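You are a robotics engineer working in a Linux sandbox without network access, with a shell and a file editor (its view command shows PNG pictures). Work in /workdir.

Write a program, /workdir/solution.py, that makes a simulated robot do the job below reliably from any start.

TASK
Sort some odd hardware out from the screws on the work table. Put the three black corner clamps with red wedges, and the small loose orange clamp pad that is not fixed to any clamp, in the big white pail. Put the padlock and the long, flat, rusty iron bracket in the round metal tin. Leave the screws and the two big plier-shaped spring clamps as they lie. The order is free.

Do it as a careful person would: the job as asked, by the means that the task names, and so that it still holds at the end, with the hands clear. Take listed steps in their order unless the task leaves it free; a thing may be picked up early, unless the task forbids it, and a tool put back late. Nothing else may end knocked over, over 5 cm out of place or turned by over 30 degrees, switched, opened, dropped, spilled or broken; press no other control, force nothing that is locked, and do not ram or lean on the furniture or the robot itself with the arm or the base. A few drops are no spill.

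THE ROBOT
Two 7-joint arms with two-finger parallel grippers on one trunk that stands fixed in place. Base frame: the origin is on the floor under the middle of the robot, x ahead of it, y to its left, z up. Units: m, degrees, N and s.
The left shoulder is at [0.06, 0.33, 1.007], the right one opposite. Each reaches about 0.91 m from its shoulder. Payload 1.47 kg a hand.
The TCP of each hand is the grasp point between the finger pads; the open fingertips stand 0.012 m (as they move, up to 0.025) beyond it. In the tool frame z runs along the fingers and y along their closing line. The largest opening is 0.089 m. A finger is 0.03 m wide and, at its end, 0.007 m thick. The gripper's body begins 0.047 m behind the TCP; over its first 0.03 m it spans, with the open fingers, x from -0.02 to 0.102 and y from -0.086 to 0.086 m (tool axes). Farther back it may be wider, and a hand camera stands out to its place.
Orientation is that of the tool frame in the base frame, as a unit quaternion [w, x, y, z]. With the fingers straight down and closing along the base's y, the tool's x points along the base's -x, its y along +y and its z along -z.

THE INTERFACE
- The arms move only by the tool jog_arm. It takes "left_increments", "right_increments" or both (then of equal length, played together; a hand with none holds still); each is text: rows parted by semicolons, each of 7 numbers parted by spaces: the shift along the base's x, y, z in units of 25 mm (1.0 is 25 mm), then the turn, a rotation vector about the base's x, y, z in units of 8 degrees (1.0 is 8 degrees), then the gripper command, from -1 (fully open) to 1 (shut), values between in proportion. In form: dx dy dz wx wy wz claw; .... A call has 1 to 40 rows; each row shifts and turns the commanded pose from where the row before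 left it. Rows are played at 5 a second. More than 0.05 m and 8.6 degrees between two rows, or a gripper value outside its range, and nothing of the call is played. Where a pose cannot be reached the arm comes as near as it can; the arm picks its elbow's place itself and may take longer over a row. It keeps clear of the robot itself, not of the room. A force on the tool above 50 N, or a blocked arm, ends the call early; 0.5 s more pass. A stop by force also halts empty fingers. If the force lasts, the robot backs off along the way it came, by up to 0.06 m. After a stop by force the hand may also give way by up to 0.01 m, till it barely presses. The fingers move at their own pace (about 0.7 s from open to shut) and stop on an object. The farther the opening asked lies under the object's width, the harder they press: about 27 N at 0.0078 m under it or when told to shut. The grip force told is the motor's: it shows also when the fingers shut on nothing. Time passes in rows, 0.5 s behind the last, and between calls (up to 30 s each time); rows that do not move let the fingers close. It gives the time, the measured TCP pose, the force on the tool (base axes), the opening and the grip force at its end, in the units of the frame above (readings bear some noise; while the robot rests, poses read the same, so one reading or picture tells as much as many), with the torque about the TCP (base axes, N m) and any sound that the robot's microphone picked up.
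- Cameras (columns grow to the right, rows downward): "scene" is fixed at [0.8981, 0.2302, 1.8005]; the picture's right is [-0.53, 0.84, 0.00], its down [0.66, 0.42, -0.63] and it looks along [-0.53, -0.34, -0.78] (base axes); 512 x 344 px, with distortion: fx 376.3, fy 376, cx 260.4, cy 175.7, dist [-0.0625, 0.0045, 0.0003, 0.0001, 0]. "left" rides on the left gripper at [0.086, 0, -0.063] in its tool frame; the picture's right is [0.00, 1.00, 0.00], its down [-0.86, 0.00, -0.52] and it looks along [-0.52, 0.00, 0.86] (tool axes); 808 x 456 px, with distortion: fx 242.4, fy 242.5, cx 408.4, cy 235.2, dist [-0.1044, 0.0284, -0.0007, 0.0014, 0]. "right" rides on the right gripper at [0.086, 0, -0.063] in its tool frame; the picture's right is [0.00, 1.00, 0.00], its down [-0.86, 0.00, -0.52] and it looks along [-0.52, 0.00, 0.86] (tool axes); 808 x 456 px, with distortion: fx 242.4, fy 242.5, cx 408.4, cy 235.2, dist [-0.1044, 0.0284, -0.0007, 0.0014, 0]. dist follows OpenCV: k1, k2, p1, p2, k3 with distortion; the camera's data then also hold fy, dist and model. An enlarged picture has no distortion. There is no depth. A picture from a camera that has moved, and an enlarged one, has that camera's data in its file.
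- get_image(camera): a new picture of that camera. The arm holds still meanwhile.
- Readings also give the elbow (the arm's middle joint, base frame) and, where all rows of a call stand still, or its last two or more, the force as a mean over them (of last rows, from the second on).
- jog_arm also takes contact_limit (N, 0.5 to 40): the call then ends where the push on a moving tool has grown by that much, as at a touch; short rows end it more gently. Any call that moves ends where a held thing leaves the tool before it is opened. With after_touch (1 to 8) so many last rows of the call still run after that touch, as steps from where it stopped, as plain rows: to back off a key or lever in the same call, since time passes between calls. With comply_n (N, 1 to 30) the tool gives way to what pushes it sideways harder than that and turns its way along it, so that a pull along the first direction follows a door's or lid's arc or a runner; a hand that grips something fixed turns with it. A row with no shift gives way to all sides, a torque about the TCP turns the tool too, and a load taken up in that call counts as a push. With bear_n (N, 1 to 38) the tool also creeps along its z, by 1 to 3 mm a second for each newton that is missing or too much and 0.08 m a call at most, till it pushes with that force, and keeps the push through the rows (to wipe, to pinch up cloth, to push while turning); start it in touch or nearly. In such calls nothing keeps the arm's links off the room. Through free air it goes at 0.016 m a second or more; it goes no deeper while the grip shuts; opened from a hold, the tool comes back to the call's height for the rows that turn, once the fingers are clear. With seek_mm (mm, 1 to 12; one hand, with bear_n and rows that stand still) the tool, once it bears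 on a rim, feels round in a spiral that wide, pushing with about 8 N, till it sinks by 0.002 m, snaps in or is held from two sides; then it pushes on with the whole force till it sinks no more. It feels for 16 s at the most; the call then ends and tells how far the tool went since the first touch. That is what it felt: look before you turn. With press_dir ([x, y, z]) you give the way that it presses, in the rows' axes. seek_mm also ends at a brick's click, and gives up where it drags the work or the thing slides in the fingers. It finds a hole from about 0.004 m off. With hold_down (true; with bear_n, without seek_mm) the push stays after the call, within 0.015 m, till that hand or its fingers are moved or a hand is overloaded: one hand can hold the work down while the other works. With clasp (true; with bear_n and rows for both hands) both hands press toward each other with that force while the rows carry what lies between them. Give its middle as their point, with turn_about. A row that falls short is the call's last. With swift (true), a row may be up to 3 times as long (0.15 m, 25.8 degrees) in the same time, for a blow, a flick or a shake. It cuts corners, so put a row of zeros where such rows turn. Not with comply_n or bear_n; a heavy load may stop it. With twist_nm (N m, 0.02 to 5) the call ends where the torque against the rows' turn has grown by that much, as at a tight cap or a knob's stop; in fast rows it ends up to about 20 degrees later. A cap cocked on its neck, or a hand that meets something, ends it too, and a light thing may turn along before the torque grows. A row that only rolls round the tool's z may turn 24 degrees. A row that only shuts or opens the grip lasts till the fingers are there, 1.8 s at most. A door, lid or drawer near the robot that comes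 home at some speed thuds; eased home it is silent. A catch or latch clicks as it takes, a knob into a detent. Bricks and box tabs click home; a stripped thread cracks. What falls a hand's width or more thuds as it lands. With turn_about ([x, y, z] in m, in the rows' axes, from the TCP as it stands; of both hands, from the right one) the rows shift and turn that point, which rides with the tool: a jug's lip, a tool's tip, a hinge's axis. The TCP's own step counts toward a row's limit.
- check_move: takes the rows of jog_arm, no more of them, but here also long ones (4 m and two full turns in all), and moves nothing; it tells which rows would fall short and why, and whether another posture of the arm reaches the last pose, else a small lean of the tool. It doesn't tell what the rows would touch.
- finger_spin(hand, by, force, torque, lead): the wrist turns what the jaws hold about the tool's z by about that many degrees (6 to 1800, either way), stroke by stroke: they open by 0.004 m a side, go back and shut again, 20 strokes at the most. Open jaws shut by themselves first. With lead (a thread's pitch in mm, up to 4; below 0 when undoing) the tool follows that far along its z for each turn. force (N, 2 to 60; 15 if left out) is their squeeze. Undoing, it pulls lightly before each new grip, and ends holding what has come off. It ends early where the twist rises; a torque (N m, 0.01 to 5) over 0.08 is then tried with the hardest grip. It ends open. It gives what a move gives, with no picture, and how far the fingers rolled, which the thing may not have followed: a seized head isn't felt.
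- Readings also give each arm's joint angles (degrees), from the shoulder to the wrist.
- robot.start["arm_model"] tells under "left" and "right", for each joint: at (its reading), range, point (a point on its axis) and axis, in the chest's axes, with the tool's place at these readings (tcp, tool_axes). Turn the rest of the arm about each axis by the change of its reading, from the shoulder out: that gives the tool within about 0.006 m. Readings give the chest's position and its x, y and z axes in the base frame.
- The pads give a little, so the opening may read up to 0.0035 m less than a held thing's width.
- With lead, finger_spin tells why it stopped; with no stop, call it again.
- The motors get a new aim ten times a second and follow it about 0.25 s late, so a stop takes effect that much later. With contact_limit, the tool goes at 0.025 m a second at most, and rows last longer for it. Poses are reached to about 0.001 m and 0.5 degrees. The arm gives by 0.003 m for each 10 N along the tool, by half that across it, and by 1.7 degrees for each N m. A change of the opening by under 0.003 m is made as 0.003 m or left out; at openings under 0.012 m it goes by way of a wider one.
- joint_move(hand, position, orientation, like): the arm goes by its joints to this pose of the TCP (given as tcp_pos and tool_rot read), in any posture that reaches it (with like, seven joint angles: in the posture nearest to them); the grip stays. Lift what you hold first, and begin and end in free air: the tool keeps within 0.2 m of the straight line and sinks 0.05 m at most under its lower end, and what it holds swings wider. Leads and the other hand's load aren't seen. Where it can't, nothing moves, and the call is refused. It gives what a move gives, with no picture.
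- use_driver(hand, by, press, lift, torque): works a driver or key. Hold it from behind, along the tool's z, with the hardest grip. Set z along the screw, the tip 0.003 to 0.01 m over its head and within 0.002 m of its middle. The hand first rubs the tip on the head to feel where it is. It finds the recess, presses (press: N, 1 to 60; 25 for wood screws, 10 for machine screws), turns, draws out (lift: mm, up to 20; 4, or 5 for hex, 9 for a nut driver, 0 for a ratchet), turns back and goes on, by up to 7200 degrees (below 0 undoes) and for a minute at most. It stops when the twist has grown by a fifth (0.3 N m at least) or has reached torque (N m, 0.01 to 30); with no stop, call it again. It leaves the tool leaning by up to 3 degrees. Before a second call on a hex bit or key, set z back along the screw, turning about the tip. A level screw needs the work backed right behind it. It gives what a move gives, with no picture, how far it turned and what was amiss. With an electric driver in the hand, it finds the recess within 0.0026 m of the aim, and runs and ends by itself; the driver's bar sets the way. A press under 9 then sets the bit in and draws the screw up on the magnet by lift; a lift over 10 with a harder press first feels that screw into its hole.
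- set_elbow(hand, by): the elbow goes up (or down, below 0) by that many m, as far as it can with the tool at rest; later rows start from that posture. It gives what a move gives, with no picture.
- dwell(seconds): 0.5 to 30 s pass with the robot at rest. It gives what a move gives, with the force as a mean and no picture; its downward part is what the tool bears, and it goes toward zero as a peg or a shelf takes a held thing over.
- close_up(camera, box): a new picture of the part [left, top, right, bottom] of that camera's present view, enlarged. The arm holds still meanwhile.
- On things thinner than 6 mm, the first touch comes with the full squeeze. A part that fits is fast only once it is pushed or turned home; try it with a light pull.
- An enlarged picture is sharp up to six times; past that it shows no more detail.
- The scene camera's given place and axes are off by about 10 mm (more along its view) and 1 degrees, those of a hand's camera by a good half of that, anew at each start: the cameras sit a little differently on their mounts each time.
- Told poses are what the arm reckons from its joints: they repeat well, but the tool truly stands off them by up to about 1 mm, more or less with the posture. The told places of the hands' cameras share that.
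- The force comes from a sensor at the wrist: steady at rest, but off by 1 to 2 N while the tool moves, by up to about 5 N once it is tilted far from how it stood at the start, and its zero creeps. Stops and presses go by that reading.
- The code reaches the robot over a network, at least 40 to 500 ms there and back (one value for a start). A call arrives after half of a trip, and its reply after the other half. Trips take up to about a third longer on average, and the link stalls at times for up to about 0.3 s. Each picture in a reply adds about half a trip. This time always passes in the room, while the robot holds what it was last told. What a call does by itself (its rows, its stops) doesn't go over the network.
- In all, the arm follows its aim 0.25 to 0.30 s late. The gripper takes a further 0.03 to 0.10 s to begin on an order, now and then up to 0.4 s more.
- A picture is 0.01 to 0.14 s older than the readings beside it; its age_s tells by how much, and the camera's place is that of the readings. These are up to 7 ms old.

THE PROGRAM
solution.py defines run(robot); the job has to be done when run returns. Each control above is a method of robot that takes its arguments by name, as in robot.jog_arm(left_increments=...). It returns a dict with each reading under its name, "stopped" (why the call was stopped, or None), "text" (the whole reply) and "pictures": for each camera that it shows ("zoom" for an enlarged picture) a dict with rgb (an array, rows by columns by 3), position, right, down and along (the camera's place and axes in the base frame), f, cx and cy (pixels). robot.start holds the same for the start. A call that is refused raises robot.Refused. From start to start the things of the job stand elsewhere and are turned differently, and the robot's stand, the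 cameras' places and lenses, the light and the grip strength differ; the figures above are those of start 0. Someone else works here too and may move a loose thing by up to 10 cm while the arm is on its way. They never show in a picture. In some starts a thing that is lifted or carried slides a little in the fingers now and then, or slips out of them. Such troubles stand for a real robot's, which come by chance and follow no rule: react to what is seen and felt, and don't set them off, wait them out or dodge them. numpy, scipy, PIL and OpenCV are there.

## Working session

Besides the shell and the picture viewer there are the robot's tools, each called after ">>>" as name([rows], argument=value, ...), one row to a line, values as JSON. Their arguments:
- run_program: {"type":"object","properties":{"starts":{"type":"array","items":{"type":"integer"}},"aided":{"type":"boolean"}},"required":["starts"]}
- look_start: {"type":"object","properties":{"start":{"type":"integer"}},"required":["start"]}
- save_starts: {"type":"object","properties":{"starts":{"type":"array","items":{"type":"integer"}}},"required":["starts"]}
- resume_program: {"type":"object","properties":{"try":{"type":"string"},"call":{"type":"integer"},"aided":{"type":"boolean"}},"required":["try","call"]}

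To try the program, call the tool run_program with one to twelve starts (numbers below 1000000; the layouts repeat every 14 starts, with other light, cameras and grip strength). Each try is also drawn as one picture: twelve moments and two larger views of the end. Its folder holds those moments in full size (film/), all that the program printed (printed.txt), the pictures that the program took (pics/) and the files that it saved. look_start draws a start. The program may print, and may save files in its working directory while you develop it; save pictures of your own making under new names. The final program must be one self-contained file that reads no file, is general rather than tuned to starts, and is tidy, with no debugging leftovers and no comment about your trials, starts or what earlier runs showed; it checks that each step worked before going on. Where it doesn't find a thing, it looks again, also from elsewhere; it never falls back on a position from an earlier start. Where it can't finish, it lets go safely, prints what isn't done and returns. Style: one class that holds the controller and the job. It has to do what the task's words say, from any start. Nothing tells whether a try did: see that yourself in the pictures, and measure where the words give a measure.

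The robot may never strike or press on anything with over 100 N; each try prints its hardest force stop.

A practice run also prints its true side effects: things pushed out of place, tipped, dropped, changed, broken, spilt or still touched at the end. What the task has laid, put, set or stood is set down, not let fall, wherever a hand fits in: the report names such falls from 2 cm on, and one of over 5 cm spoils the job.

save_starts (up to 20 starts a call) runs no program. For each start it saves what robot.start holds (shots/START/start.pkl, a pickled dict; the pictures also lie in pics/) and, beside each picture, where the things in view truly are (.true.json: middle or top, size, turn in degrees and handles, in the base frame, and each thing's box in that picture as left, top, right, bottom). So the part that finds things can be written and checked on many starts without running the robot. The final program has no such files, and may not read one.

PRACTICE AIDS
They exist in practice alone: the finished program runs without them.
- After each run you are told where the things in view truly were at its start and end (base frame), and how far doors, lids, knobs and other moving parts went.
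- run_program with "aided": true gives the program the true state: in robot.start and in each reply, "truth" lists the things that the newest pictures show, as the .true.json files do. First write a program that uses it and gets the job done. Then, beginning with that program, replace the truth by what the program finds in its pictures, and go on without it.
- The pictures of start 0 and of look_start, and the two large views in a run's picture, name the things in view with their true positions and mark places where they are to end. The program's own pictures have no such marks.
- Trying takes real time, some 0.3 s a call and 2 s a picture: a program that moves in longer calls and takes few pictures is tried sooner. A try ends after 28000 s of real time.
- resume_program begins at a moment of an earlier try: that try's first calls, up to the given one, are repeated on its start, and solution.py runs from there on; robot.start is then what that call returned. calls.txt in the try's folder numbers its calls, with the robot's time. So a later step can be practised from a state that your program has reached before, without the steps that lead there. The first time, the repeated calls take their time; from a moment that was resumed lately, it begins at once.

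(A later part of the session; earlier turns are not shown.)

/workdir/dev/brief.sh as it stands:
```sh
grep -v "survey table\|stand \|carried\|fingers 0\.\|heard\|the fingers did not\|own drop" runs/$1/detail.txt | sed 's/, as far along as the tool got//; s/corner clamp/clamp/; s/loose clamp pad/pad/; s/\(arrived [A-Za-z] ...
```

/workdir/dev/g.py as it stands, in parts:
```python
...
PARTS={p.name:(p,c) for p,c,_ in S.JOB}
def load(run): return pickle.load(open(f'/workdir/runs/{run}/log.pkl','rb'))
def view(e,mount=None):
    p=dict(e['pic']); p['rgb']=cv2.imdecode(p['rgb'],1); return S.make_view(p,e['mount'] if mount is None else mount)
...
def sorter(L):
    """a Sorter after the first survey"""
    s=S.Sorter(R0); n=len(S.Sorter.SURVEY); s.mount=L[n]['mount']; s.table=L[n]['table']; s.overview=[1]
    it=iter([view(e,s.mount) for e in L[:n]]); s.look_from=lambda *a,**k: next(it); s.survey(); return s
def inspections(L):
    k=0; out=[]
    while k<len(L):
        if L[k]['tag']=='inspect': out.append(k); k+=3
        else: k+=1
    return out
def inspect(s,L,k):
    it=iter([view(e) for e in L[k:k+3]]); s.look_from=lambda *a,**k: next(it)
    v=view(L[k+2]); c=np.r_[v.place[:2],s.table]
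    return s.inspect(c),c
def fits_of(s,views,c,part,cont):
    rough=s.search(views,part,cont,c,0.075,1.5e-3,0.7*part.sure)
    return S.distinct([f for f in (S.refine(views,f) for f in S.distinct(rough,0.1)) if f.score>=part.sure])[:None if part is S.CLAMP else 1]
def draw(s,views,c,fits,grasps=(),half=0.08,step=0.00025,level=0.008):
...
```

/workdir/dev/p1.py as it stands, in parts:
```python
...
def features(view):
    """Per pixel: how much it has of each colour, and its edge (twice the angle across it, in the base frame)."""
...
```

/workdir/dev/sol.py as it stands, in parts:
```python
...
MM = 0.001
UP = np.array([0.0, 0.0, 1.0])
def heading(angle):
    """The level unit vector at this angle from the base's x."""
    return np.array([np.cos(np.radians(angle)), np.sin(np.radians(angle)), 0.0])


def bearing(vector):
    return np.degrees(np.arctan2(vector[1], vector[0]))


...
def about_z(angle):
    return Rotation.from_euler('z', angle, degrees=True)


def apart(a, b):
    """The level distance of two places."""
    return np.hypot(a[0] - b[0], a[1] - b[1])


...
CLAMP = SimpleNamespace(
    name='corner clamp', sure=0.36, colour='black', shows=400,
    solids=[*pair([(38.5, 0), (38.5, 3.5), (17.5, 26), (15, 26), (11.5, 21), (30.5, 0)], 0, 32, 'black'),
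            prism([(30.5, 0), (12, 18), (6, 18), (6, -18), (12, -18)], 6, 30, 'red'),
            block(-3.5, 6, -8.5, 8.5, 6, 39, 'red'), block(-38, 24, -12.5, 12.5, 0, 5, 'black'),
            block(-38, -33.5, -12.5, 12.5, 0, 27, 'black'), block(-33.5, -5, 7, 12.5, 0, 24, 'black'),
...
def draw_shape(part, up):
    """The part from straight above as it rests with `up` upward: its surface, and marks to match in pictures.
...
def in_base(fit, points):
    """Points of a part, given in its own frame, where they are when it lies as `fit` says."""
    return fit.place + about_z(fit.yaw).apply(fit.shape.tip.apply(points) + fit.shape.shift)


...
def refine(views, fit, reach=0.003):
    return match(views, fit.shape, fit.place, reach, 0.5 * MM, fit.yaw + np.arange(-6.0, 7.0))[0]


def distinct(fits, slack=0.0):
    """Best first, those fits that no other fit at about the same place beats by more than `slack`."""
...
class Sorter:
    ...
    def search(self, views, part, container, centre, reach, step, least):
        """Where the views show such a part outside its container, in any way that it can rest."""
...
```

```bash
cd /workdir; bash dev/brief.sh 017_start11 150 | grep -v "hover" | uniq -f1 | head -120; grep -h "MOVE" runs/017_start8/detail.txt | grep -v carry | cut -c1-250
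```

```text
71 located ['0.85 r0 (0.441,-0.298,329) e(0.5,-0.5,-1,t0)']
71 plan 0.5 w 12 open 26 [0.437, -0.296, 0.829, -211.0, 0.0, 0.0] tip 4
86 fingers 0 0.012
88 DROP pad [ 0.491 -0.238  0.904]
91 MOVE [0.559, 0.008, 0.904, -227.8, 0.664, 0.747] [0.491, -0.238, 0.904, -214.441, 0.0, 0.0] [136, 2, -124, 129, 2, 52, 45] 0.0 ['g', 'carry', 'trav
137 located ['0.88 r1 (0.448,-0.305,141) e(-0.3,-0.0,-179,t90)']
137 plan 1.2 w 18 open 32 [0.446, -0.307, 0.829, -129.0, 0.0, 0.0] tip 4
152 fingers 0 0.006
179 located ['0.89 r1 (0.438,-0.295,318) e(0.2,-0.0,-1,t90)']
179 plan 1.1 w 18 open 32 [0.44, -0.293, 0.829, -132.0, 0.0, 0.0] tip 4
193 fingers 0 0.0
221 located ['0.86 r1 (0.451,-0.303,318) e(0.2,-0.0,0,t90)']
221 plan 1.1 w 18 open 32 [0.453, -0.301, 0.829, -132.0, 0.0, 0.0] tip 4
235 fingers 0 0.0
260 located ['0.86 r1 (0.466,-0.313,140) e(-0.8,-0.0,-180,t90)']
260 plan 1.2 w 18 open 32 [0.464, -0.315, 0.829, -130.0, 0.0, 0.0] tip 4
274 fingers 0 0.006
302 located ['0.87 r1 (0.479,-0.322,141) e(-0.8,-0.5,-179,t90)']
302 plan 0.1 w 14 open 28 [0.479, -0.322, 0.831, -219.0, 0.0, 0.0] tip 6
316 fingers 0 0.0141
344 arrived True 109
344 == pad 0
355 located ['0.63 r0 (0.644,-0.139,108) e(0.3,-0.8,0,t0)', '0.60 r0 (0.694,-0.109,300) e(-0.2,-0.3,0,t0)', '0.59 r0 (0.627,-0.196,178) e(0.3,-0.8,0,t
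355 plan 2.2 w 52 open 66 [0.702, -0.123, 0.833, -60.0, 4.0, -6.928] tip 11
373 fingers 0 0.0519
374 DROP clamp [ 0.559 -0.004  0.908]
382 MOVE [0.553, 0.001, 0.907, -209.745, 0.647, 0.762] [0.559, -0.004, 0.908, -202.732, 0.989, 0.269] [34, 26, 0, 92, 0, 61, 56] 0.0 ['g', 'carry', 't
413 located ['0.51 r0 (0.600,-0.005,118) e(-0.6,-2.6,2,t11)']
413 plan 1.3 w 52 open 66 [0.593, 0.008, 0.841, -242.0, 0.0, 0.0] tip 19
430 fingers 0 0.0552
457 arrived True 2426
468 located ['0.64 r0 (0.644,-0.139,108) e(0.3,-0.8,0,t0)', '0.58 r0 (0.627,-0.196,177) e(0.3,-0.8,-1,t0)']
468 plan 4.5 w 52 open 66 [0.602, -0.194, 0.841, -183.0, 7.989, -0.419] tip 19
483 fingers 0 0.0519
485 DROP clamp [ 0.573 -0.09   0.915]
490 MOVE [0.556, 0.015, 0.915, -239.05, 3.227, 3.819] [0.573, -0.09, 0.915, -211.355, 5.439, 1.568] [38, 18, -14, 105, 4, 52, 54] 0.0 ['g', 'carry', '
520 located ['0.63 r0 (0.644,-0.139,108) e(0.4,-0.7,0,t0)']
520 plan 2.3 w 76 open 89 [0.648, -0.138, 0.824, -162.0, 0.0, 0.0] tip 8
536 fingers 0 0.0759
563 arrived True 5167
563 located None
620 located ['0.51 r3 (0.633,-0.222,87) e(1.0,-0.5,-14,t90)']
620 plan 0.3 w 34 open 48 [0.629, -0.208, 0.841, -78.964, 0.0, 0.0] tip 17
clamp: it is no longer where it was seen
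651 located ['0.51 r3 (0.633,-0.222,87) e(1.5,-0.5,-14,t90)']
651 plan 0.3 w 34 open 48 [0.63, -0.208, 0.841, -78.964, 0.0, 0.0] tip 17
clamp: it is no longer where it was seen
682 located ['0.51 r3 (0.633,-0.222,87) e(1.0,-0.5,-14,t90)']
682 plan 0.3 w 34 open 48 [0.629, -0.208, 0.841, -78.964, 0.0, 0.0] tip 17
clamp: it is no longer where it was seen
712 located ['0.51 r3 (0.633,-0.222,87) e(1.0,-0.5,-14,t90)']
712 plan 0.3 w 34 open 48 [0.629, -0.208, 0.841, -78.964, 0.0, 0.0] tip 17
clamp: it is no longer where it was seen
742 located ['0.52 r3 (0.633,-0.222,87) e(1.0,-0.5,-14,t90)']
742 plan 0.3 w 34 open 48 [0.629, -0.208, 0.841, -78.964, 0.0, 0.0] tip 17
clamp: it is no longer where it was seen
773 located ['0.51 r3 (0.633,-0.222,87) e(1.5,-0.5,-14,t90)']
773 plan 0.3 w 34 open 48 [0.63, -0.208, 0.841, -78.964, 0.0, 0.0] tip 17
clamp: it is no longer where it was seen
791 == clamp 1
806 located ['0.71 r0 (0.686,-0.288,230) e(-0.0,-0.0,-2,t0)']
806 plan 9.7 w 38 open 48 [0.689, -0.291, 0.829, -220.0, -6.128, 5.142] tip 5
819 fingers 0 0.0381
821 DROP padlock [ 0.594 -0.24   0.913]
825 MOVE [0.467, -0.169, 0.92, -201.828, 0.0, 0.0] [0.594, -0.24, 0.913, -211.828, -3.324, 2.974] [40, 23, -37, 101, 18, 65, 28] 0.0 ['g', 'carry', 't
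838 JUMP padlock ([0.686, -0.288, 0.809], 812.6) [0.617, -0.242, 0.809] inspect
846 located ['0.73 r0 (0.617,-0.243,48) e(0.3,-1.2,-2,t0)']
846 plan 19.5 w 38 open 45 [0.635, -0.259, 0.829, -222.0, -5.945, 5.353] tip 5
859 touch at +18.4 [-0.9, 0.4, -0.2] 
padlock: the fingers met something on the way down
881 located ['0.73 r0 (0.617,-0.243,48) e(-0.2,-0.7,-2,t0)']
881 plan 32.2 w 38 open 45 [0.635, -0.259, 0.829, -222.0, -5.945, 5.353] tip 5
894 touch at +18.8 [-1.3, -0.3, 0.9] 
padlock: the fingers met something on the way down
916 located ['0.74 r0 (0.617,-0.243,48) e(0.3,-1.2,-2,t0)']
916 plan 29.1 w 38 open 45 [0.63, -0.255, 0.829, -222.0, 5.945, -5.353] tip 5
928 touch at +22.5 [-1.7, 0.1, 0.0] 
padlock: the fingers met something on the way down
949 located ['0.72 r0 (0.617,-0.243,49) e(-0.2,-1.2,-1,t0)']
949 plan 38.3 w 38 open 45 [0.63, -0.255, 0.829, -221.0, 0.0, 0.0] tip 5
962 touch at +10.6 [-1.5, -0.2, -1.0] 
padlock: the fingers met something on the way down
984 located ['0.72 r0 (0.617,-0.243,49) e(-0.2,-1.2,-1,t0)']
984 plan 34.0 w 38 open 45 [0.635, -0.259, 0.829, -221.0, -6.038, 5.248] tip 5
999 fingers 0 0.0381
1011 touch at +0.5 [-2.3, -0.9, -0.1] 
padlock: it did not go into the metal tin
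1020 touch at +0.6 [-1.4, 0.0, -0.5] 
1046 located ['0.72 r0 (0.616,-0.245,48) e(-0.1,-1.5,-1,t0)']
1046 plan 31.5 w 38 open 48 [0.634, -0.261, 0.829, -222.0, -5.945, 5.353] tip 5
1061 fingers 0 0.0381
padlock: it did not go into the metal tin
1105 located ['0.71 r0 (0.615,-0.244,47) e(0.5,-1.4,-1,t0)']
1105 plan 35.5 w 38 open 45 [0.633, -0.261, 0.829, -223.0, -5.851, 5.456] tip 5
1120 fingers 0 0.0381
padlock: it did not go into the metal tin
1141 touch at +0.1 [-1.7, 0.1, -0.7] 
1165 located ['0.72 r0 (0.614,-0.245,45) e(0.5,-0.8,-2,t0)']
1165 plan 31.9 w 38 open 48 [0.632, -0.262, 0.829, -225.0, -5.657, 5.657] tip 5
1179 fingers 0 0.0381
1190 touch at +0.7 [-1.4, 0.1, -1.6] 
padlock: it did not go into the metal tin
1200 touch at +0.6 [-1.1, 0.0, -1.1] 
1214 == padlock 1
1229 located ['0.84 r0 (0.514,-0.030,192) e(1.0,-0.5,0,t0)']
1229 plan 0.4 w 3 open 17 [0.567, -0.018, 0.829, -258.0, 0.0, 0.0] tip 5
1245 fingers 0 0.0
1264 JUMP rusty iron bracket ([0.513, -0.029, 0.806], 1238.0) [0.539, -0.003, 0.806] inspect
1281 located ['0.85 r0 (0.539,-0.004,193) e(0.0,-0.5,0,t0)']
1281 plan 0.8 w 3 open 17 [0.593, 0.005, 0.829, -257.0, 0.0, 0.0] tip 5
1297 fingers 0 0.0021
1299 DROP iron bracket [ 0.564 -0.021  0.92 ]
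1302 MOVE [0.433, -0.147, 0.979, -117.881, -35.302, 18.464] [0.564, -0.021, 0.92, -233.335, -6.148, 3.088] [45, 30, -21, 85, 17, 72, 74] 0.0 ['g', 'ca
1316 JUMP rusty iron bracket ([0.539, -0.003, 0.806], 1290.1) [0.533, -0.031, 0.806] inspect
1334 located ['0.87 r0 (0.533,-0.031,192) e(0.2,-0.4,0,t0)']
1334 plan 0.4 w 3 open 17 [0.586, -0.02, 0.829, -258.0, 0.0, 0.0] tip 5
1350 fingers 0 0.0021
1376 arrived True 824
1376 == iron bracket 0
```

```bash
cd /workdir; for r in 017_start8 017_start11; do echo $r; grep -n -i "force\|stop" runs/$r/calls.txt | head -8 | cut -c1-300; cat runs/$r/printed.txt | head; done; head -5 runs/017_start8/calls.txt | cut -c1-200; grep -h "heard" runs/017_start*/detail.txt | cut -d' ' -f2- | sort | uniq -c
```

```text
017_start8
not done: 1 x loose clamp pad missing in the white pail
not done: 1 x corner clamp missing in the white pail
017_start11
not done: 1 x corner clamp missing in the white pail
not done: 1 x padlock missing in the metal tin
1 3.9 s jog_arm
2 6.2 s jog_arm
3 6.3 s close_up
4 9.6 s jog_arm
5 9.7 s close_up
```

View /workdir/runs/017_start10/film.png

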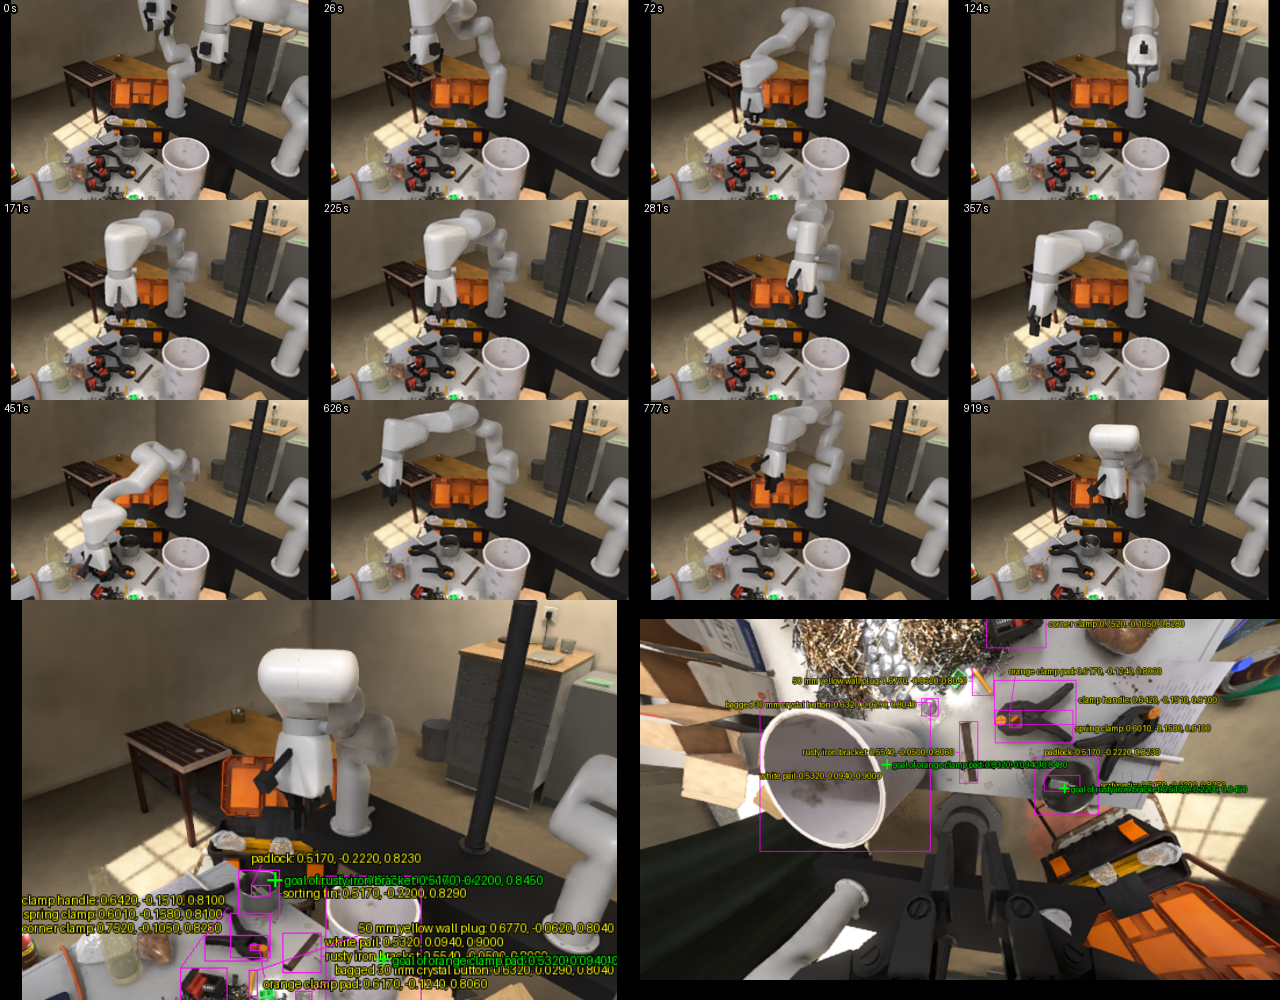

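```bash
cd /workdir; for r in 017_start8 017_start9 017_start10 017_start11; do echo $r; grep "fingers [0-9]" runs/$r/detail.txt | python3 -c "
import sys,re
for l in sys.stdin:
    f=eval(re.search(r'\[[^\]]*\]',l).group(0))
    if max(map(abs,f))>6: print(l.strip()[:120])
"; grep -i "force\| N" runs/$r/detail.txt | head -5 | cut -c1-200; done; grep -c . runs/017_start8/calls.txt; awk '{print $4,$5,$6,$7}' runs/017_start8/calls.txt | sort | uniq -c
```

```text
017_start8
109 fingers 0 0.0059 z 0.8344 [-2.4, -1.2, 13.9] [30, -2, -2, 143, 0, 38, -77]
144 fingers 0 0.0 z 0.8355 [-0.4, 0.2, 11.6] [38, -3, -9, 145, -1, 37, -75]
179 fingers 0 0.0 z 0.8354 [-0.5, -0.7, 11.9] [37, 0, -9, 142, 1, 38, -77]
215 fingers 0 0.0059 z 0.8343 [-2.5, -1.6, 13.6] [37, 0, -8, 141, -1, 38, -76]
250 fingers 0 0.0139 z 0.8344 [1.8, -0.7, 9.4] [38, -2, -9, 144, 0, 38, -75]
283 fingers 0 0.0056 z 0.8346 [-1.9, -0.9, 13.2] [38, -1, -9, 143, 0, 38, -76]
319 fingers 0 0.0 z 0.8354 [1.5, 0.4, 11.0] [38, 2, -10, 140, 1, 38, -80]
loose clamp pad: the fingers did not close on it as planned
loose clamp pad: the fingers did not close on it as planned
loose clamp pad: the fingers did not close on it as planned
loose clamp pad: the fingers did not close on it as planned
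loose clamp pad: the fingers did not close on it as planned
017_start9
100 located None
corner clamp: it is no longer where it was seen
404 located None
corner clamp: the fingers did not close on it as planned
corner clamp: the fingers did not close on it as planned
017_start10
111 located None
518 located None
566 located None
613 located None
675 located None
017_start11
152 fingers 0 0.006 z 0.8351 [-2.4, 0.1, 12.5] [12, -3, -8, 145, 0, 38, -48]
193 fingers 0 0.0 z 0.8362 [-1.1, 1.1, 13.4] [3, -4, 2, 145, 0, 38, -42]
274 fingers 0 0.006 z 0.8351 [-3.0, 0.1, 12.3] [8, 1, -6, 141, 0, 39, -48]
loose clamp pad: the fingers did not close on it as planned
loose clamp pad: the fingers did not close on it as planned
loose clamp pad: the fingers did not close on it as planned
loose clamp pad: the fingers did not close on it as planned
563 located None
471
    134 close_up   
    312 jog_arm   
     25 set_elbow   
```

```bash
cd /workdir/dev; cp sol.py sol_v16.py; nproc; free -g | head -2; cat > e1.py <<'EOF'
# list inspections with the truth of the part in view
from g import *
TRUE = {'corner clamp': 'corner clamp', 'loose clamp pad': 'orange clamp pad', 'padlock': 'padlock', 'iron bracket': 'rusty iron bracket'}
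for run in sys.argv[1:]:
    L=load(run); last=None
    for n,k in enumerate(inspections(L)):
        if k+2>=len(L) or L[k+2]['tag']!='inspect' or L[k+1]['tag']!='inspect': continue
        e=L[k+2]; c=np.array(e['pic']['position'])
        ts=[(np.round(t['centre'],3).tolist(),t.get('tilt')) for t in e['truth'] or [] if t['name']==TRUE[e['part']] and S.apart(t['centre'],c)<0.1]
        if ts!=last and (not ts or any(t[1] for t in ts)): print(run,k,e['part'][-8:],c[:2],ts)
        last=ts
EOF
python3 e1.py 017_start8 017_start9 017_start10 017_start11; python3 - <<'EOF'
from g import *
t=time.time(); sh=S.draw_shape(S.CLAMP,(0.2,0.1,1)); print(time.time()-t,len(sh.marks))
L=load('017_start9'); k=inspections(L)[0]; v=view(L[k]); print(v.rgb.shape,v.lens); print([t for t in L[k]['truth']][:2])
EOF
```

```text
2
               total        used        free      shared  buff/cache   available
Mem:               3           0           3           0           0           3
017_start8 11 lamp pad [ 0.444 -0.109] [([0.406, -0.142, 0.806], 90)]
017_start8 18 lamp pad [ 0.406 -0.142] [([0.396, -0.144, 0.806], 90)]
017_start8 22 lamp pad [ 0.397 -0.144] [([0.411, -0.138, 0.806], 90)]
017_start8 26 lamp pad [ 0.412 -0.14 ] [([0.413, -0.137, 0.806], 90)]
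017_start8 30 lamp pad [ 0.413 -0.138] [([0.4, -0.14, 0.806], 90)]
017_start8 34 lamp pad [ 0.396 -0.138] [([0.405, -0.138, 0.806], 90)]
017_start8 38 lamp pad [ 0.406 -0.138] [([0.42, -0.132, 0.806], 90)]
017_start8 42 lamp pad [ 0.421 -0.134] [([0.419, -0.132, 0.806], 90)]
017_start8 64 er clamp [ 0.522 -0.064] [([0.568, -0.109, 0.822], 14)]
017_start8 80 er clamp [ 0.729 -0.188] [([0.731, -0.189, 0.826], 166)]
017_start8 92 er clamp [ 0.544 -0.059] [([0.507, -0.032, 0.818], 2)]
017_start9 11 lamp pad [ 0.559 -0.019] []
017_start9 21 lamp pad [ 0.455 -0.072] [([0.454, -0.07, 0.808], 90)]
017_start9 31 er clamp [ 0.627 -0.092] [([0.644, -0.138, 0.817], 0), ([0.649, -0.057, 0.825], 16)]
017_start9 35 er clamp [ 0.64  -0.133] [([0.627, -0.195, 0.817], 0), ([0.644, -0.138, 0.817], 0), ([0.649, -0.057, 0.825], 16)]
017_start9 45 er clamp [ 0.631 -0.086] [([0.649, -0.057, 0.825], 16)]
017_start9 65 er clamp [ 0.59  -0.111] [([0.598, -0.186, 0.83], 90)]
017_start9 72 er clamp [ 0.598 -0.187] [([0.6, -0.186, 0.83], 90)]
017_start9 76 er clamp [ 0.6   -0.188] [([0.602, -0.187, 0.83], 90)]
017_start9 80 er clamp [ 0.603 -0.188] [([0.606, -0.187, 0.83], 90)]
017_start9 88 padlock [ 0.572 -0.231] [([0.64, -0.284, 0.819], 90)]
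017_start9 91 padlock [ 0.861 -0.119] []
017_start9 106  bracket [ 0.371 -0.02 ] []
017_start10 11 lamp pad [ 0.612 -0.046] [([0.611, -0.125, 0.806], 90)]
017_start10 37 lamp pad [ 0.61  -0.127] [([0.612, -0.125, 0.806], 90)]
017_start10 45 lamp pad [ 0.61  -0.128] [([0.613, -0.124, 0.806], 90)]
017_start10 53 er clamp [ 0.697 -0.16 ] [([0.677, -0.245, 0.817], 0), ([0.694, -0.189, 0.817], 0), ([0.752, -0.105, 0.828], 90)]
017_start10 66 er clamp [ 0.673 -0.153] [([0.692, -0.089, 0.829], 88), ([0.752, -0.105, 0.828], 90)]
017_start10 69 er clamp [ 0.693 -0.091] [([0.692, -0.09, 0.829], 87), ([0.752, -0.105, 0.828], 90)]
017_start10 82 er clamp [ 0.755 -0.105] [([0.752, -0.105, 0.828], 90)]
017_start10 100 padlock [ 0.542 -0.231] []
017_start10 113 padlock [ 0.664 -0.301] [([0.666, -0.302, 0.819], 91)]
017_start10 123 padlock [ 0.572 -0.351] []
017_start10 132  bracket [ 0.466 -0.001] []
017_start10 141  bracket [ 0.466 -0.002] []
017_start11 11 lamp pad [ 0.491 -0.237] [([0.448, -0.305, 0.806], 90)]
017_start11 18 lamp pad [ 0.448 -0.305] [([0.438, -0.295, 0.806], 90)]
017_start11 22 lamp pad [ 0.44  -0.295] [([0.451, -0.303, 0.806], 90)]
017_start11 26 lamp pad [ 0.452 -0.303] [([0.467, -0.313, 0.806], 90)]
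017_start11 30 lamp pad [ 0.466 -0.313] [([0.48, -0.321, 0.806], 90)]
017_start11 40 er clamp [ 0.561 -0.003] [([0.601, -0.002, 0.821], 11)]
017_start11 56 er clamp [ 0.645 -0.139] [([0.632, -0.221, 0.822], 90), ([0.644, -0.138, 0.817], 0)]
017_start11 69 er clamp [ 0.635 -0.222] [([0.632, -0.221, 0.822], 90)]
0.024402379989624023 320
(455, 808, 3) [[722.7   0.  219.6]
 [  0.  722.7 560.4]
 [  0.    0.    1. ]]
[{'name': 'padlock', 'centre': [0.686, -0.296, 0.808], 'size': [0.038, 0.062, 0.017], 'yaw': 64.0, 'tilt': 0, 'foot_top_z': [0.8, 0.817]}, {'name': 'sorting tin', 'centre': [0.467, -0.17, 0.829], 'size': [0.091, 0.089, 0.057], 'yaw': -90.0, 'tilt': 0, 'foot_top_z': [0.8, 0.857]}]
```

```bash
cd /workdir/dev; cat > e2.py <<'EOF'
# python3 e2.py run:k ... : flat fits of each rest
from g import *
ims=[]; cache={}
for a in sys.argv[1:]:
    run,k=a.split(':'); k=int(k)
    if run not in cache: L=load(run); cache={run:(L,sorter(L))}
    L,s=cache[run]; part,cont=PARTS[L[k]['part']]
    views,c=inspect(s,L,k)
    rough=s.search(views,part,cont,c,0.075,1.5e-3,0.5*part.sure)
    fits=sorted([S.refine(views,f) for f in S.distinct(rough,0.1)],key=lambda f:-f.score)[:5]
    print(a,[('%.2f'%f.score,[x is f.shape for x in s.shapes[part.name]].index(True),f.place[:2].round(3).tolist(),f.yaw) for f in fits])
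    ims.append(draw(s,views,c,fits[:1]))
cv2.imwrite('/workdir/pics/e2.png',np.vstack(ims))
EOF
python3 e2.py 017_start10:82 017_start11:69
```

```text
017_start10:82 [('0.35', 3, [0.752, -0.109], 280.0), ('0.33', 2, [0.753, -0.113], 125.0), ('0.32', 0, [0.76, -0.101], 250.0), ('0.27', 2, [0.76, -0.104], 320.0), ('0.27', 4, [0.766, -0.12], 140.0)]
017_start11:69 [('0.51', 3, [0.633, -0.222], 87.0), ('0.39', 2, [0.633, -0.222], 115.0), ('0.36', 2, [0.634, -0.221], 292.0)]
```

View /workdir/pics/e2.png

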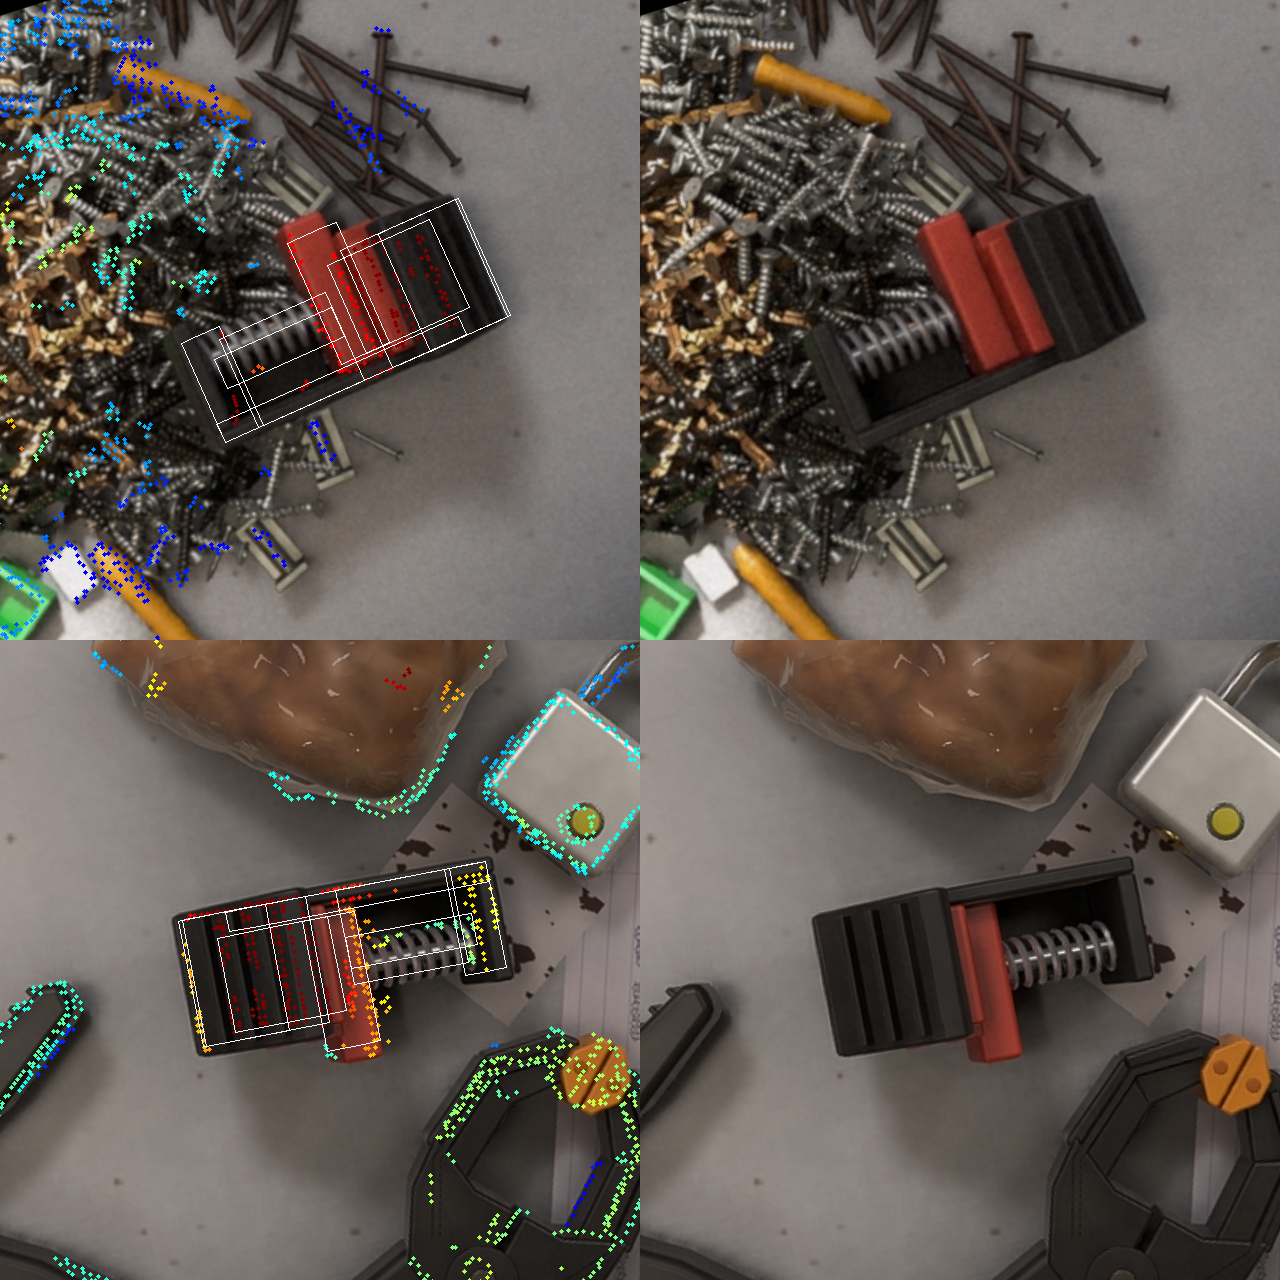

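```bash
cd /workdir/dev; python3 - <<'EOF'
from g import *
for run,k in (('017_start11',69),('017_start9',31),('017_start10',82),('017_start9',72),('017_start8',80)):
    L=load(run); print([t for t in L[k+2]['truth'] if 'corner' in t['name']])
EOF
cat > six.py <<'EOF'
from sol import *
import sol
def settle(views, fit, spread, rounds=9, count=250):
    """The fit with its tilt and height set free, for a part that leans or lies on other things."""
    part, chance = fit.shape.part, np.random.default_rng(0)
    spots = np.array([mark[:3] for mark in fit.shape.marks])
    middle = spots.mean(0)
    names = sorted({mark[3] for mark in fit.shape.marks})
    layer = np.array([names.index(mark[3]) for mark in fit.shape.marks])
    weights = np.array([mark[4] for mark in fit.shape.marks])
    is_edge = np.array([mark[3] == 'edge' for mark in fit.shape.marks])
    corners = fit.shape.tip.apply(np.vstack([solid for solid, _ in part.solids])) + fit.shape.shift - middle
    centre = fit.place + about_z(fit.yaw).apply(middle)
    def turns(tries):
        return Rotation.from_rotvec(np.c_[tries[:, 3:5], np.zeros(len(tries))], degrees=True) * Rotation.from_euler('z', fit.yaw + tries[:, 5:], degrees=True)
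    def scores(tries, maps):
        matrices = turns(tries).as_matrix()
        points = (spots - middle) @ matrices.transpose(0, 2, 1) + (centre + tries[:, :3])[:, None]
        total = 0
        for view, stack in zip(views, maps):
            x, y, z = ((points - view.place) @ (view.axes @ view.lens.T)).transpose(2, 0, 1)
            total = total + stack[layer, np.clip(y / z + 0.5, 0, stack.shape[1] - 1).astype(int), np.clip(x / z + 0.5, 0, stack.shape[2] - 1).astype(int)]
        spin = np.where(is_edge, np.exp(-2j * np.radians(fit.yaw + tries[:, 5:])), 1)
        lowest = (matrices[:, 2] @ corners.T).min(1) + centre[2] + tries[:, 2] - settle.table
        return (total * spin * weights).real.sum(1) / len(views) + 20 * np.minimum(lowest + MM, 0) - 1.0 * np.maximum(lowest, 0)
    best = np.zeros((1, 6)); scale = spread * np.array([4 * MM, 4 * MM, 6 * MM, 15, 15, 8])
    for blur in (4, 2, 1):
        maps = [stack_of(view, tuple(names), blur) for view in views]
        for _ in range(rounds // 3):
            tries = np.vstack([best, best[chance.integers(len(best), size=count)] + scale * chance.normal(size=(count, 6))])
            best = tries[np.argsort(-scores(tries, maps))[:10]]
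            scale = scale * 0.72
    turn = turns(best[:1])[0]
    whole = turn * fit.shape.tip
    shape = draw_shape(part, whole.inv().apply(UP))
    yaw = bearing((whole * shape.tip.inv()).apply(heading(0)))
    origin = centre + best[0, :3] + turn.apply(fit.shape.shift - middle)
    return SimpleNamespace(shape=shape, yaw=yaw, place=origin - about_z(yaw).apply(shape.shift), score=float(scores(best[:1], maps)[0]))
def stack_of(view, names, blur):
    if not hasattr(view, 'cache'): view.cache = {}
    if (names, blur) not in view.cache:
        maps = [cv2.GaussianBlur(view.features[name], (0, 0), blur * 0.7) for name in names]
        view.cache[names, blur] = np.array([m.view('c8')[..., 0] if m.ndim == 3 else m for m in maps], 'c8')
    return view.cache[names, blur]
EOF
cat > e3.py <<'EOF'
from g import *
import six
TRUE = {'corner clamp': 'corner clamp', 'loose clamp pad': 'orange clamp pad', 'padlock': 'padlock', 'iron bracket': 'rusty iron bracket'}
ims=[]; cache={}
def desc(f,ts,s):
    up=f.shape.tip.inv().apply(S.UP); c=S.in_base(f,np.vstack([x for x,_ in f.shape.part.solids]))
    t=min(ts,key=lambda t:S.apart(t['centre'],f.place)) if ts else None
    return '%.2f up%s lift%.0f top%.0f'%(f.score,np.round(up,2),1000*(f.place[2]-s.table),1000*(c[:,2].max()-s.table))+(' e%s tilt %d/%d top%.0f'%(np.round(1000*(f.place-t['centre'])[:2]),np.degrees(np.arccos(up[2])),t['tilt'],1000*(t['foot_top_z'][1]-.8)) if t else '')
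for a in sys.argv[1:]:
    run,k=a.split(':'); k=int(k)
    if run not in cache: L=load(run); cache={run:(L,sorter(L))}
    L,s=cache[run]; part,cont=PARTS[L[k]['part']]; six.settle.table=s.table
    views,c=inspect(s,L,k); ts=[t for t in L[k+2]['truth'] if t['name']==TRUE[part.name]]
    t0=time.time(); rough=s.search(views,part,cont,c,0.075,1.5e-3,0.45*part.sure); t1=time.time()
    rough=S.distinct(rough,0.1)[:10]
    flat=sorted([S.refine(views,f) for f in rough],key=lambda f:-f.score); t2=time.time()
    free=[six.settle(views,f,1) for f in rough]; t3=time.time()
    free=[S.refine(views,six.settle(views,f,0.4)) for f in S.distinct(free,0.05)[:4]]; t4=time.time()
    print(a,'times %.1f %.1f %.1f %.1f'%(t1-t0,t2-t1,t3-t2,t4-t3),len(rough))
    for f in S.distinct(flat)[:3]: print('  flat',desc(f,ts,s))
    for f in S.distinct(free)[:3]: print('  free',desc(f,ts,s))
    ims.append(draw(s,views,c,S.distinct(free)[:1])[:,:640])
while len(ims)%3: ims.append(ims[0]*0)
cv2.imwrite('/workdir/pics/e2.png',np.vstack([np.hstack(ims[i:i+3]) for i in range(0,len(ims),3)]))
EOF
sed -i "s/block(-3.5, 6, -8.5, 8.5, 6, 39, 'red')/block(-3.5, 6, -8.5, 8.5, 6, 41, 'red')/" sol.py
python3 e3.py 017_start10:82 017_start11:69 017_start9:45 017_start9:72 017_start8:64 017_start8:80
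```

```text
[{'name': 'corner clamp', 'centre': [0.632, -0.221, 0.822], 'size': [0.076, 0.052, 0.034], 'yaw': 101.0, 'tilt': 90, 'foot_top_z': [0.788, 0.856]}, {'name': 'corner clamp', 'centre': [0.479, 0.164, 0.834], 'size': [0.076, 0.052, 0.034], 'yaw': -31.0, 'tilt': 90, 'foot_top_z': [0.789, 0.88]}, {'name': 'corner clamp', 'centre': [0.443, 0.122, 0.83], 'size': [0.076, 0.052, 0.034], 'yaw': 128.0, 'tilt': 166, 'foot_top_z': [0.804, 0.855]}]
[{'name': 'corner clamp', 'centre': [0.627, -0.195, 0.817], 'size': [0.076, 0.052, 0.034], 'yaw': 178.0, 'tilt': 0, 'foot_top_z': [0.8, 0.834]}, {'name': 'corner clamp', 'centre': [0.644, -0.138, 0.817], 'size': [0.076, 0.052, 0.034], 'yaw': 108.0, 'tilt': 0, 'foot_top_z': [0.8, 0.834]}, {'name': 'corner clamp', 'centre': [0.649, -0.057, 0.825], 'size': [0.076, 0.052, 0.034], 'yaw': -159.0, 'tilt': 16, 'foot_top_z': [0.796, 0.854]}]
[{'name': 'corner clamp', 'centre': [0.522, 0.07, 0.821], 'size': [0.076, 0.052, 0.034], 'yaw': 172.0, 'tilt': 0, 'foot_top_z': [0.804, 0.838]}, {'name': 'corner clamp', 'centre': [0.549, 0.094, 0.829], 'size': [0.076, 0.052, 0.034], 'yaw': 148.0, 'tilt': 174, 'foot_top_z': [0.809, 0.85]}, {'name': 'corner clamp', 'centre': [0.752, -0.105, 0.828], 'size': [0.076, 0.052, 0.034], 'yaw': -67.0, 'tilt': 90, 'foot_top_z': [0.795, 0.861]}]
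[{'name': 'corner clamp', 'centre': [0.6, -0.186, 0.83], 'size': [0.076, 0.052, 0.034], 'yaw': -103.0, 'tilt': 90, 'foot_top_z': [0.785, 0.876]}, {'name': 'corner clamp', 'centre': [0.457, 0.123, 0.83], 'size': [0.076, 0.052, 0.034], 'yaw': -73.0, 'tilt': 166, 'foot_top_z': [0.804, 0.856]}, {'name': 'corner clamp', 'centre': [0.501, 0.136, 0.821], 'size': [0.076, 0.052, 0.034], 'yaw': 119.0, 'tilt': 0, 'foot_top_z': [0.804, 0.838]}]
[{'name': 'corner clamp', 'centre': [0.43, 0.112, 0.83], 'size': [0.076, 0.052, 0.034], 'yaw': 167.0, 'tilt': 166, 'foot_top_z': [0.804, 0.855]}, {'name': 'corner clamp', 'centre': [0.439, 0.06, 0.83], 'size': [0.076, 0.052, 0.034], 'yaw': -3.0, 'tilt': 166, 'foot_top_z': [0.804, 0.855]}, {'name': 'corner clamp', 'centre': [0.731, -0.189, 0.826], 'size': [0.076, 0.052, 0.034], 'yaw': 149.0, 'tilt': 166, 'foot_top_z': [0.8, 0.851]}]
017_start10:82 times 2.5 1.6 1.0 0.6 9
  flat 0.35 up[0.24 0.97 0.  ] lift0 top51 e[ 2. -7.] tilt 89/90 top61
  free 0.43 up[-0.23 -0.96  0.17] lift-1 top55 e[ 1. -0.] tilt 80/90 top61
017_start11:69 times 2.2 0.2 0.1 0.3 1
  flat 0.53 up[ 0.24 -0.97  0.  ] lift0 top51 e[ 0. -1.] tilt 89/90 top56
  free 0.43 up[ 0.2  -0.98 -0.08] lift0 top54 e[ 1. -1.] tilt 94/90 top56
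017_start9:45 times 2.5 0.4 0.5 0.6 4
  flat 0.46 up[0. 0. 1.] lift0 top41 e[-2. -1.] tilt 0/16 top53
  flat 0.18 up[ 0.  0. -1.] lift0 top41 e[-5. 34.] tilt 180/0 top34
  free 0.52 up[-0.19  0.22  0.96] lift-0 top51 e[ 0. -2.] tilt 16/16 top53
  free 0.17 up[ 0.04 -0.42 -0.91] lift-1 top52 e[-5. 24.] tilt 154/0 top34
017_start9:72 times 2.4 0.2 0.1 0.3 1
  flat 0.52 up[-0.73  0.68  0.  ] lift0 top67 e[ 2. -2.] tilt 90/90 top76
  free 0.49 up[-0.74  0.67 -0.  ] lift-1 top67 e[ 2. -2.] tilt 90/90 top76
017_start8:64 times 2.4 0.1 0.2 0.3 1
  flat 0.47 up[0. 0. 1.] lift0 top41 e[-3. -4.] tilt 0/14 top46
  free 0.52 up[ 0.09 -0.24  0.97] lift-1 top48 e[-1. -1.] tilt 15/14 top46
017_start8:80 times 2.3 0.0 0.1 0.3 1
  flat 0.41 up[ 0.  0. -1.] lift0 top41 e[-2.  2.] tilt 180/166 top51
  free 0.41 up[-0.3  -0.05 -0.95] lift-1 top53 e[-3. -2.] tilt 162/166 top51
```

```bash
cd /workdir; grep -A1 "^620 plan" runs/017_start11/detail.txt; grep -h hover runs/01[3-7]*/detail.txt | awk '{print $3,$4,$(NF-1),$NF}' | sort -k2,2 -k1,1n | awk '{printf "%s | ", $0} END{print ""}' | cut -c1-3500; cd dev; cat > e4.py <<'EOF'
from g import *
L=load('017_start11'); s=sorter(L); k=69
views,c=inspect(s,L,k); v=view(L[k+3]); print(L[k+3]['tag'])
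f=fits_of(s,views,c,S.CLAMP,S.PAIL)[0]
ims=[]
for w in views[:2]+[v]:
    im=w.rgb.copy()
    for solid,_ in S.CLAMP.solids:
        p=(S.in_base(f,solid)-w.place)@w.axes@w.lens.T; p=(p[:,:2]/p[:,2:]).astype(int)
        cv2.polylines(im,[cv2.convexHull(p)],True,(255,255,255),1)
    q=(f.place+[0,0,.02]-w.place)@w.axes@w.lens.T; q=q[:2]/q[2]; h=int(w.lens[0,0]*0.06/np.linalg.norm(f.place-w.place))
    ims.append(np.vstack([cv2.resize(cv2.getRectSubPix(x,(2*h,2*h),tuple(q)),(450,450),interpolation=cv2.INTER_CUBIC) for x in (im,w.rgb)]))
cv2.imwrite('/workdir/pics/e2.png',np.hstack(ims)[...,::-1])
EOF
python3 e4.py
```

```text
620 plan cost 0.3 w 34 open 48 [0.629, -0.208, 0.841, -78.964, 0.0, 0.0] tip 17
629 hover 0.22 r3 (0.632,-0.221,85) e(-0.0,-0.0,-16,t90) shift [-1.   0.5]
0.32 r0 -7. ] | 0.32 r0 [-1. -1.5] | 0.38 r0 [-3.5 -1.5] | 0.41 r0 [-1.5 6.5] | 0.45 r0 [-1. -1.] | 0.46 r0 [-2. -0.5] | 0.47 r0 0. ] | 0.47 r0 [-1.5 0.5] | 0.48 r0 1. -0.5] | 0.48 r0 [-0.5 -0.5] | 0.48 r0 [-0.5 0.5] | 0.48 r0 [-1. 0.] | 0.48 r0 [-2. 0.] | 0.49 r0 1. -1.] | 0.49 r0 3. ] | 0.49 r0 [-1. -0.5] | 0.49 r0 [0. 0.5] | 0.50 r0 0. ] | 0.50 r0 2. -2.] | 0.50 r0 [-1. -0.5] | 0.50 r0 [-1. 0.5] | 0.50 r0 [-1. 0.] | 0.50 r0 [-1.5 -0.5] | 0.51 r0 0. ] | 0.51 r0 0. ] | 0.51 r0 1.5 -1.5] | 0.51 r0 [-1. -1.] | 0.51 r0 [-1. 0.] | 0.52 r0 1.5 -0.5] | 0.54 r0 1. -1.] | 0.57 r0 1. -1.] | 0.59 r0 [0.5 0.5] | 0.60 r0 2. ] | 0.60 r0 [0.5 0.5] | 0.61 r0 0. ] | 0.61 r0 0.5 -0.5] | 0.61 r0 1. ] | 0.61 r0 1. ] | 0.61 r0 [-1. 2.] | 0.61 r0 [-1.5 2.5] | 0.61 r0 [-1.5 2.5] | 0.61 r0 [-2. 1.5] | 0.61 r0 [1. 1.] | 0.62 r0 -0. ] | 0.62 r0 0. ] | 0.62 r0 1. ] | 0.62 r0 [-2. 2.] | 0.63 r0 -1. ] | 0.63 r0 0. ] | 0.63 r0 1. ] | 0.63 r0 [-1. 1.] | 0.63 r0 [-1. 1.] | 0.63 r0 [0. 0.5] | 0.64 r0 0. -0.5] | 0.64 r0 0. -0.5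] | 0.64 r0 0. ] | 0.65 r0 1. ] | 0.78 r0 -1. ] | 0.81 r0 [0. 1.] | 0.82 r0 [1. 1.] | 0.84 r0 [1.5 0.5] | 0.86 r0 [-0.5 0.5] | 0.86 r0 [0. 1.] | 0.86 r0 [0.5 0.5] | 0.86 r0 [1. 0.5] | 0.87 r0 0. ] | 0.25 r1 [-7. 4.] | 0.25 r1 [-7. 4.] | 0.29 r1 4. ] | 0.54 r1 1. -0.5] | 0.55 r1 1. -0.5] | 0.56 r1 1. ] | 0.56 r1 [0. 1.] | 0.56 r1 [0.5 1.5] | 0.57 r1 0.5 -0.5] | 0.57 r1 1. ] | 0.57 r1 1. ] | 0.57 r1 [0. 1.5] | 0.57 r1 [0. 1.] | 0.57 r1 [0.5 1.5] | 0.58 r1 0.5 -0.5] | 0.64 r1 1. -0.5] | 0.29 r2 1. ] | 0.29 r2 [2. 1.] | 0.43 r2 [-1. -4.] | 0.21 r3 [-1. 0.5] | 0.22 r3 [-1. 0.5] | 0.22 r3 [-1. 0.5] | 0.23 r3 [-0.5 0.5] | 0.23 r3 [-1. 0.5] | 0.23 r3 [-1. 0.5] | 0.52 r3 1. ] | 0.52 r3 [4. 3.] | 0.53 r3 [4.5 3.5] | 0.56 r3 [2.5 1.5] | 0.59 r3 2. ] | 0.59 r3 [3. 2.] | 0.61 r3 [2.5 1.5] | 0.66 r3 -1. ] | 0.37 r4 0. ] | 0.40 r4 0. ] | 0.40 r4 1. ] | 0.41 r4 0. ] | 
pick
```

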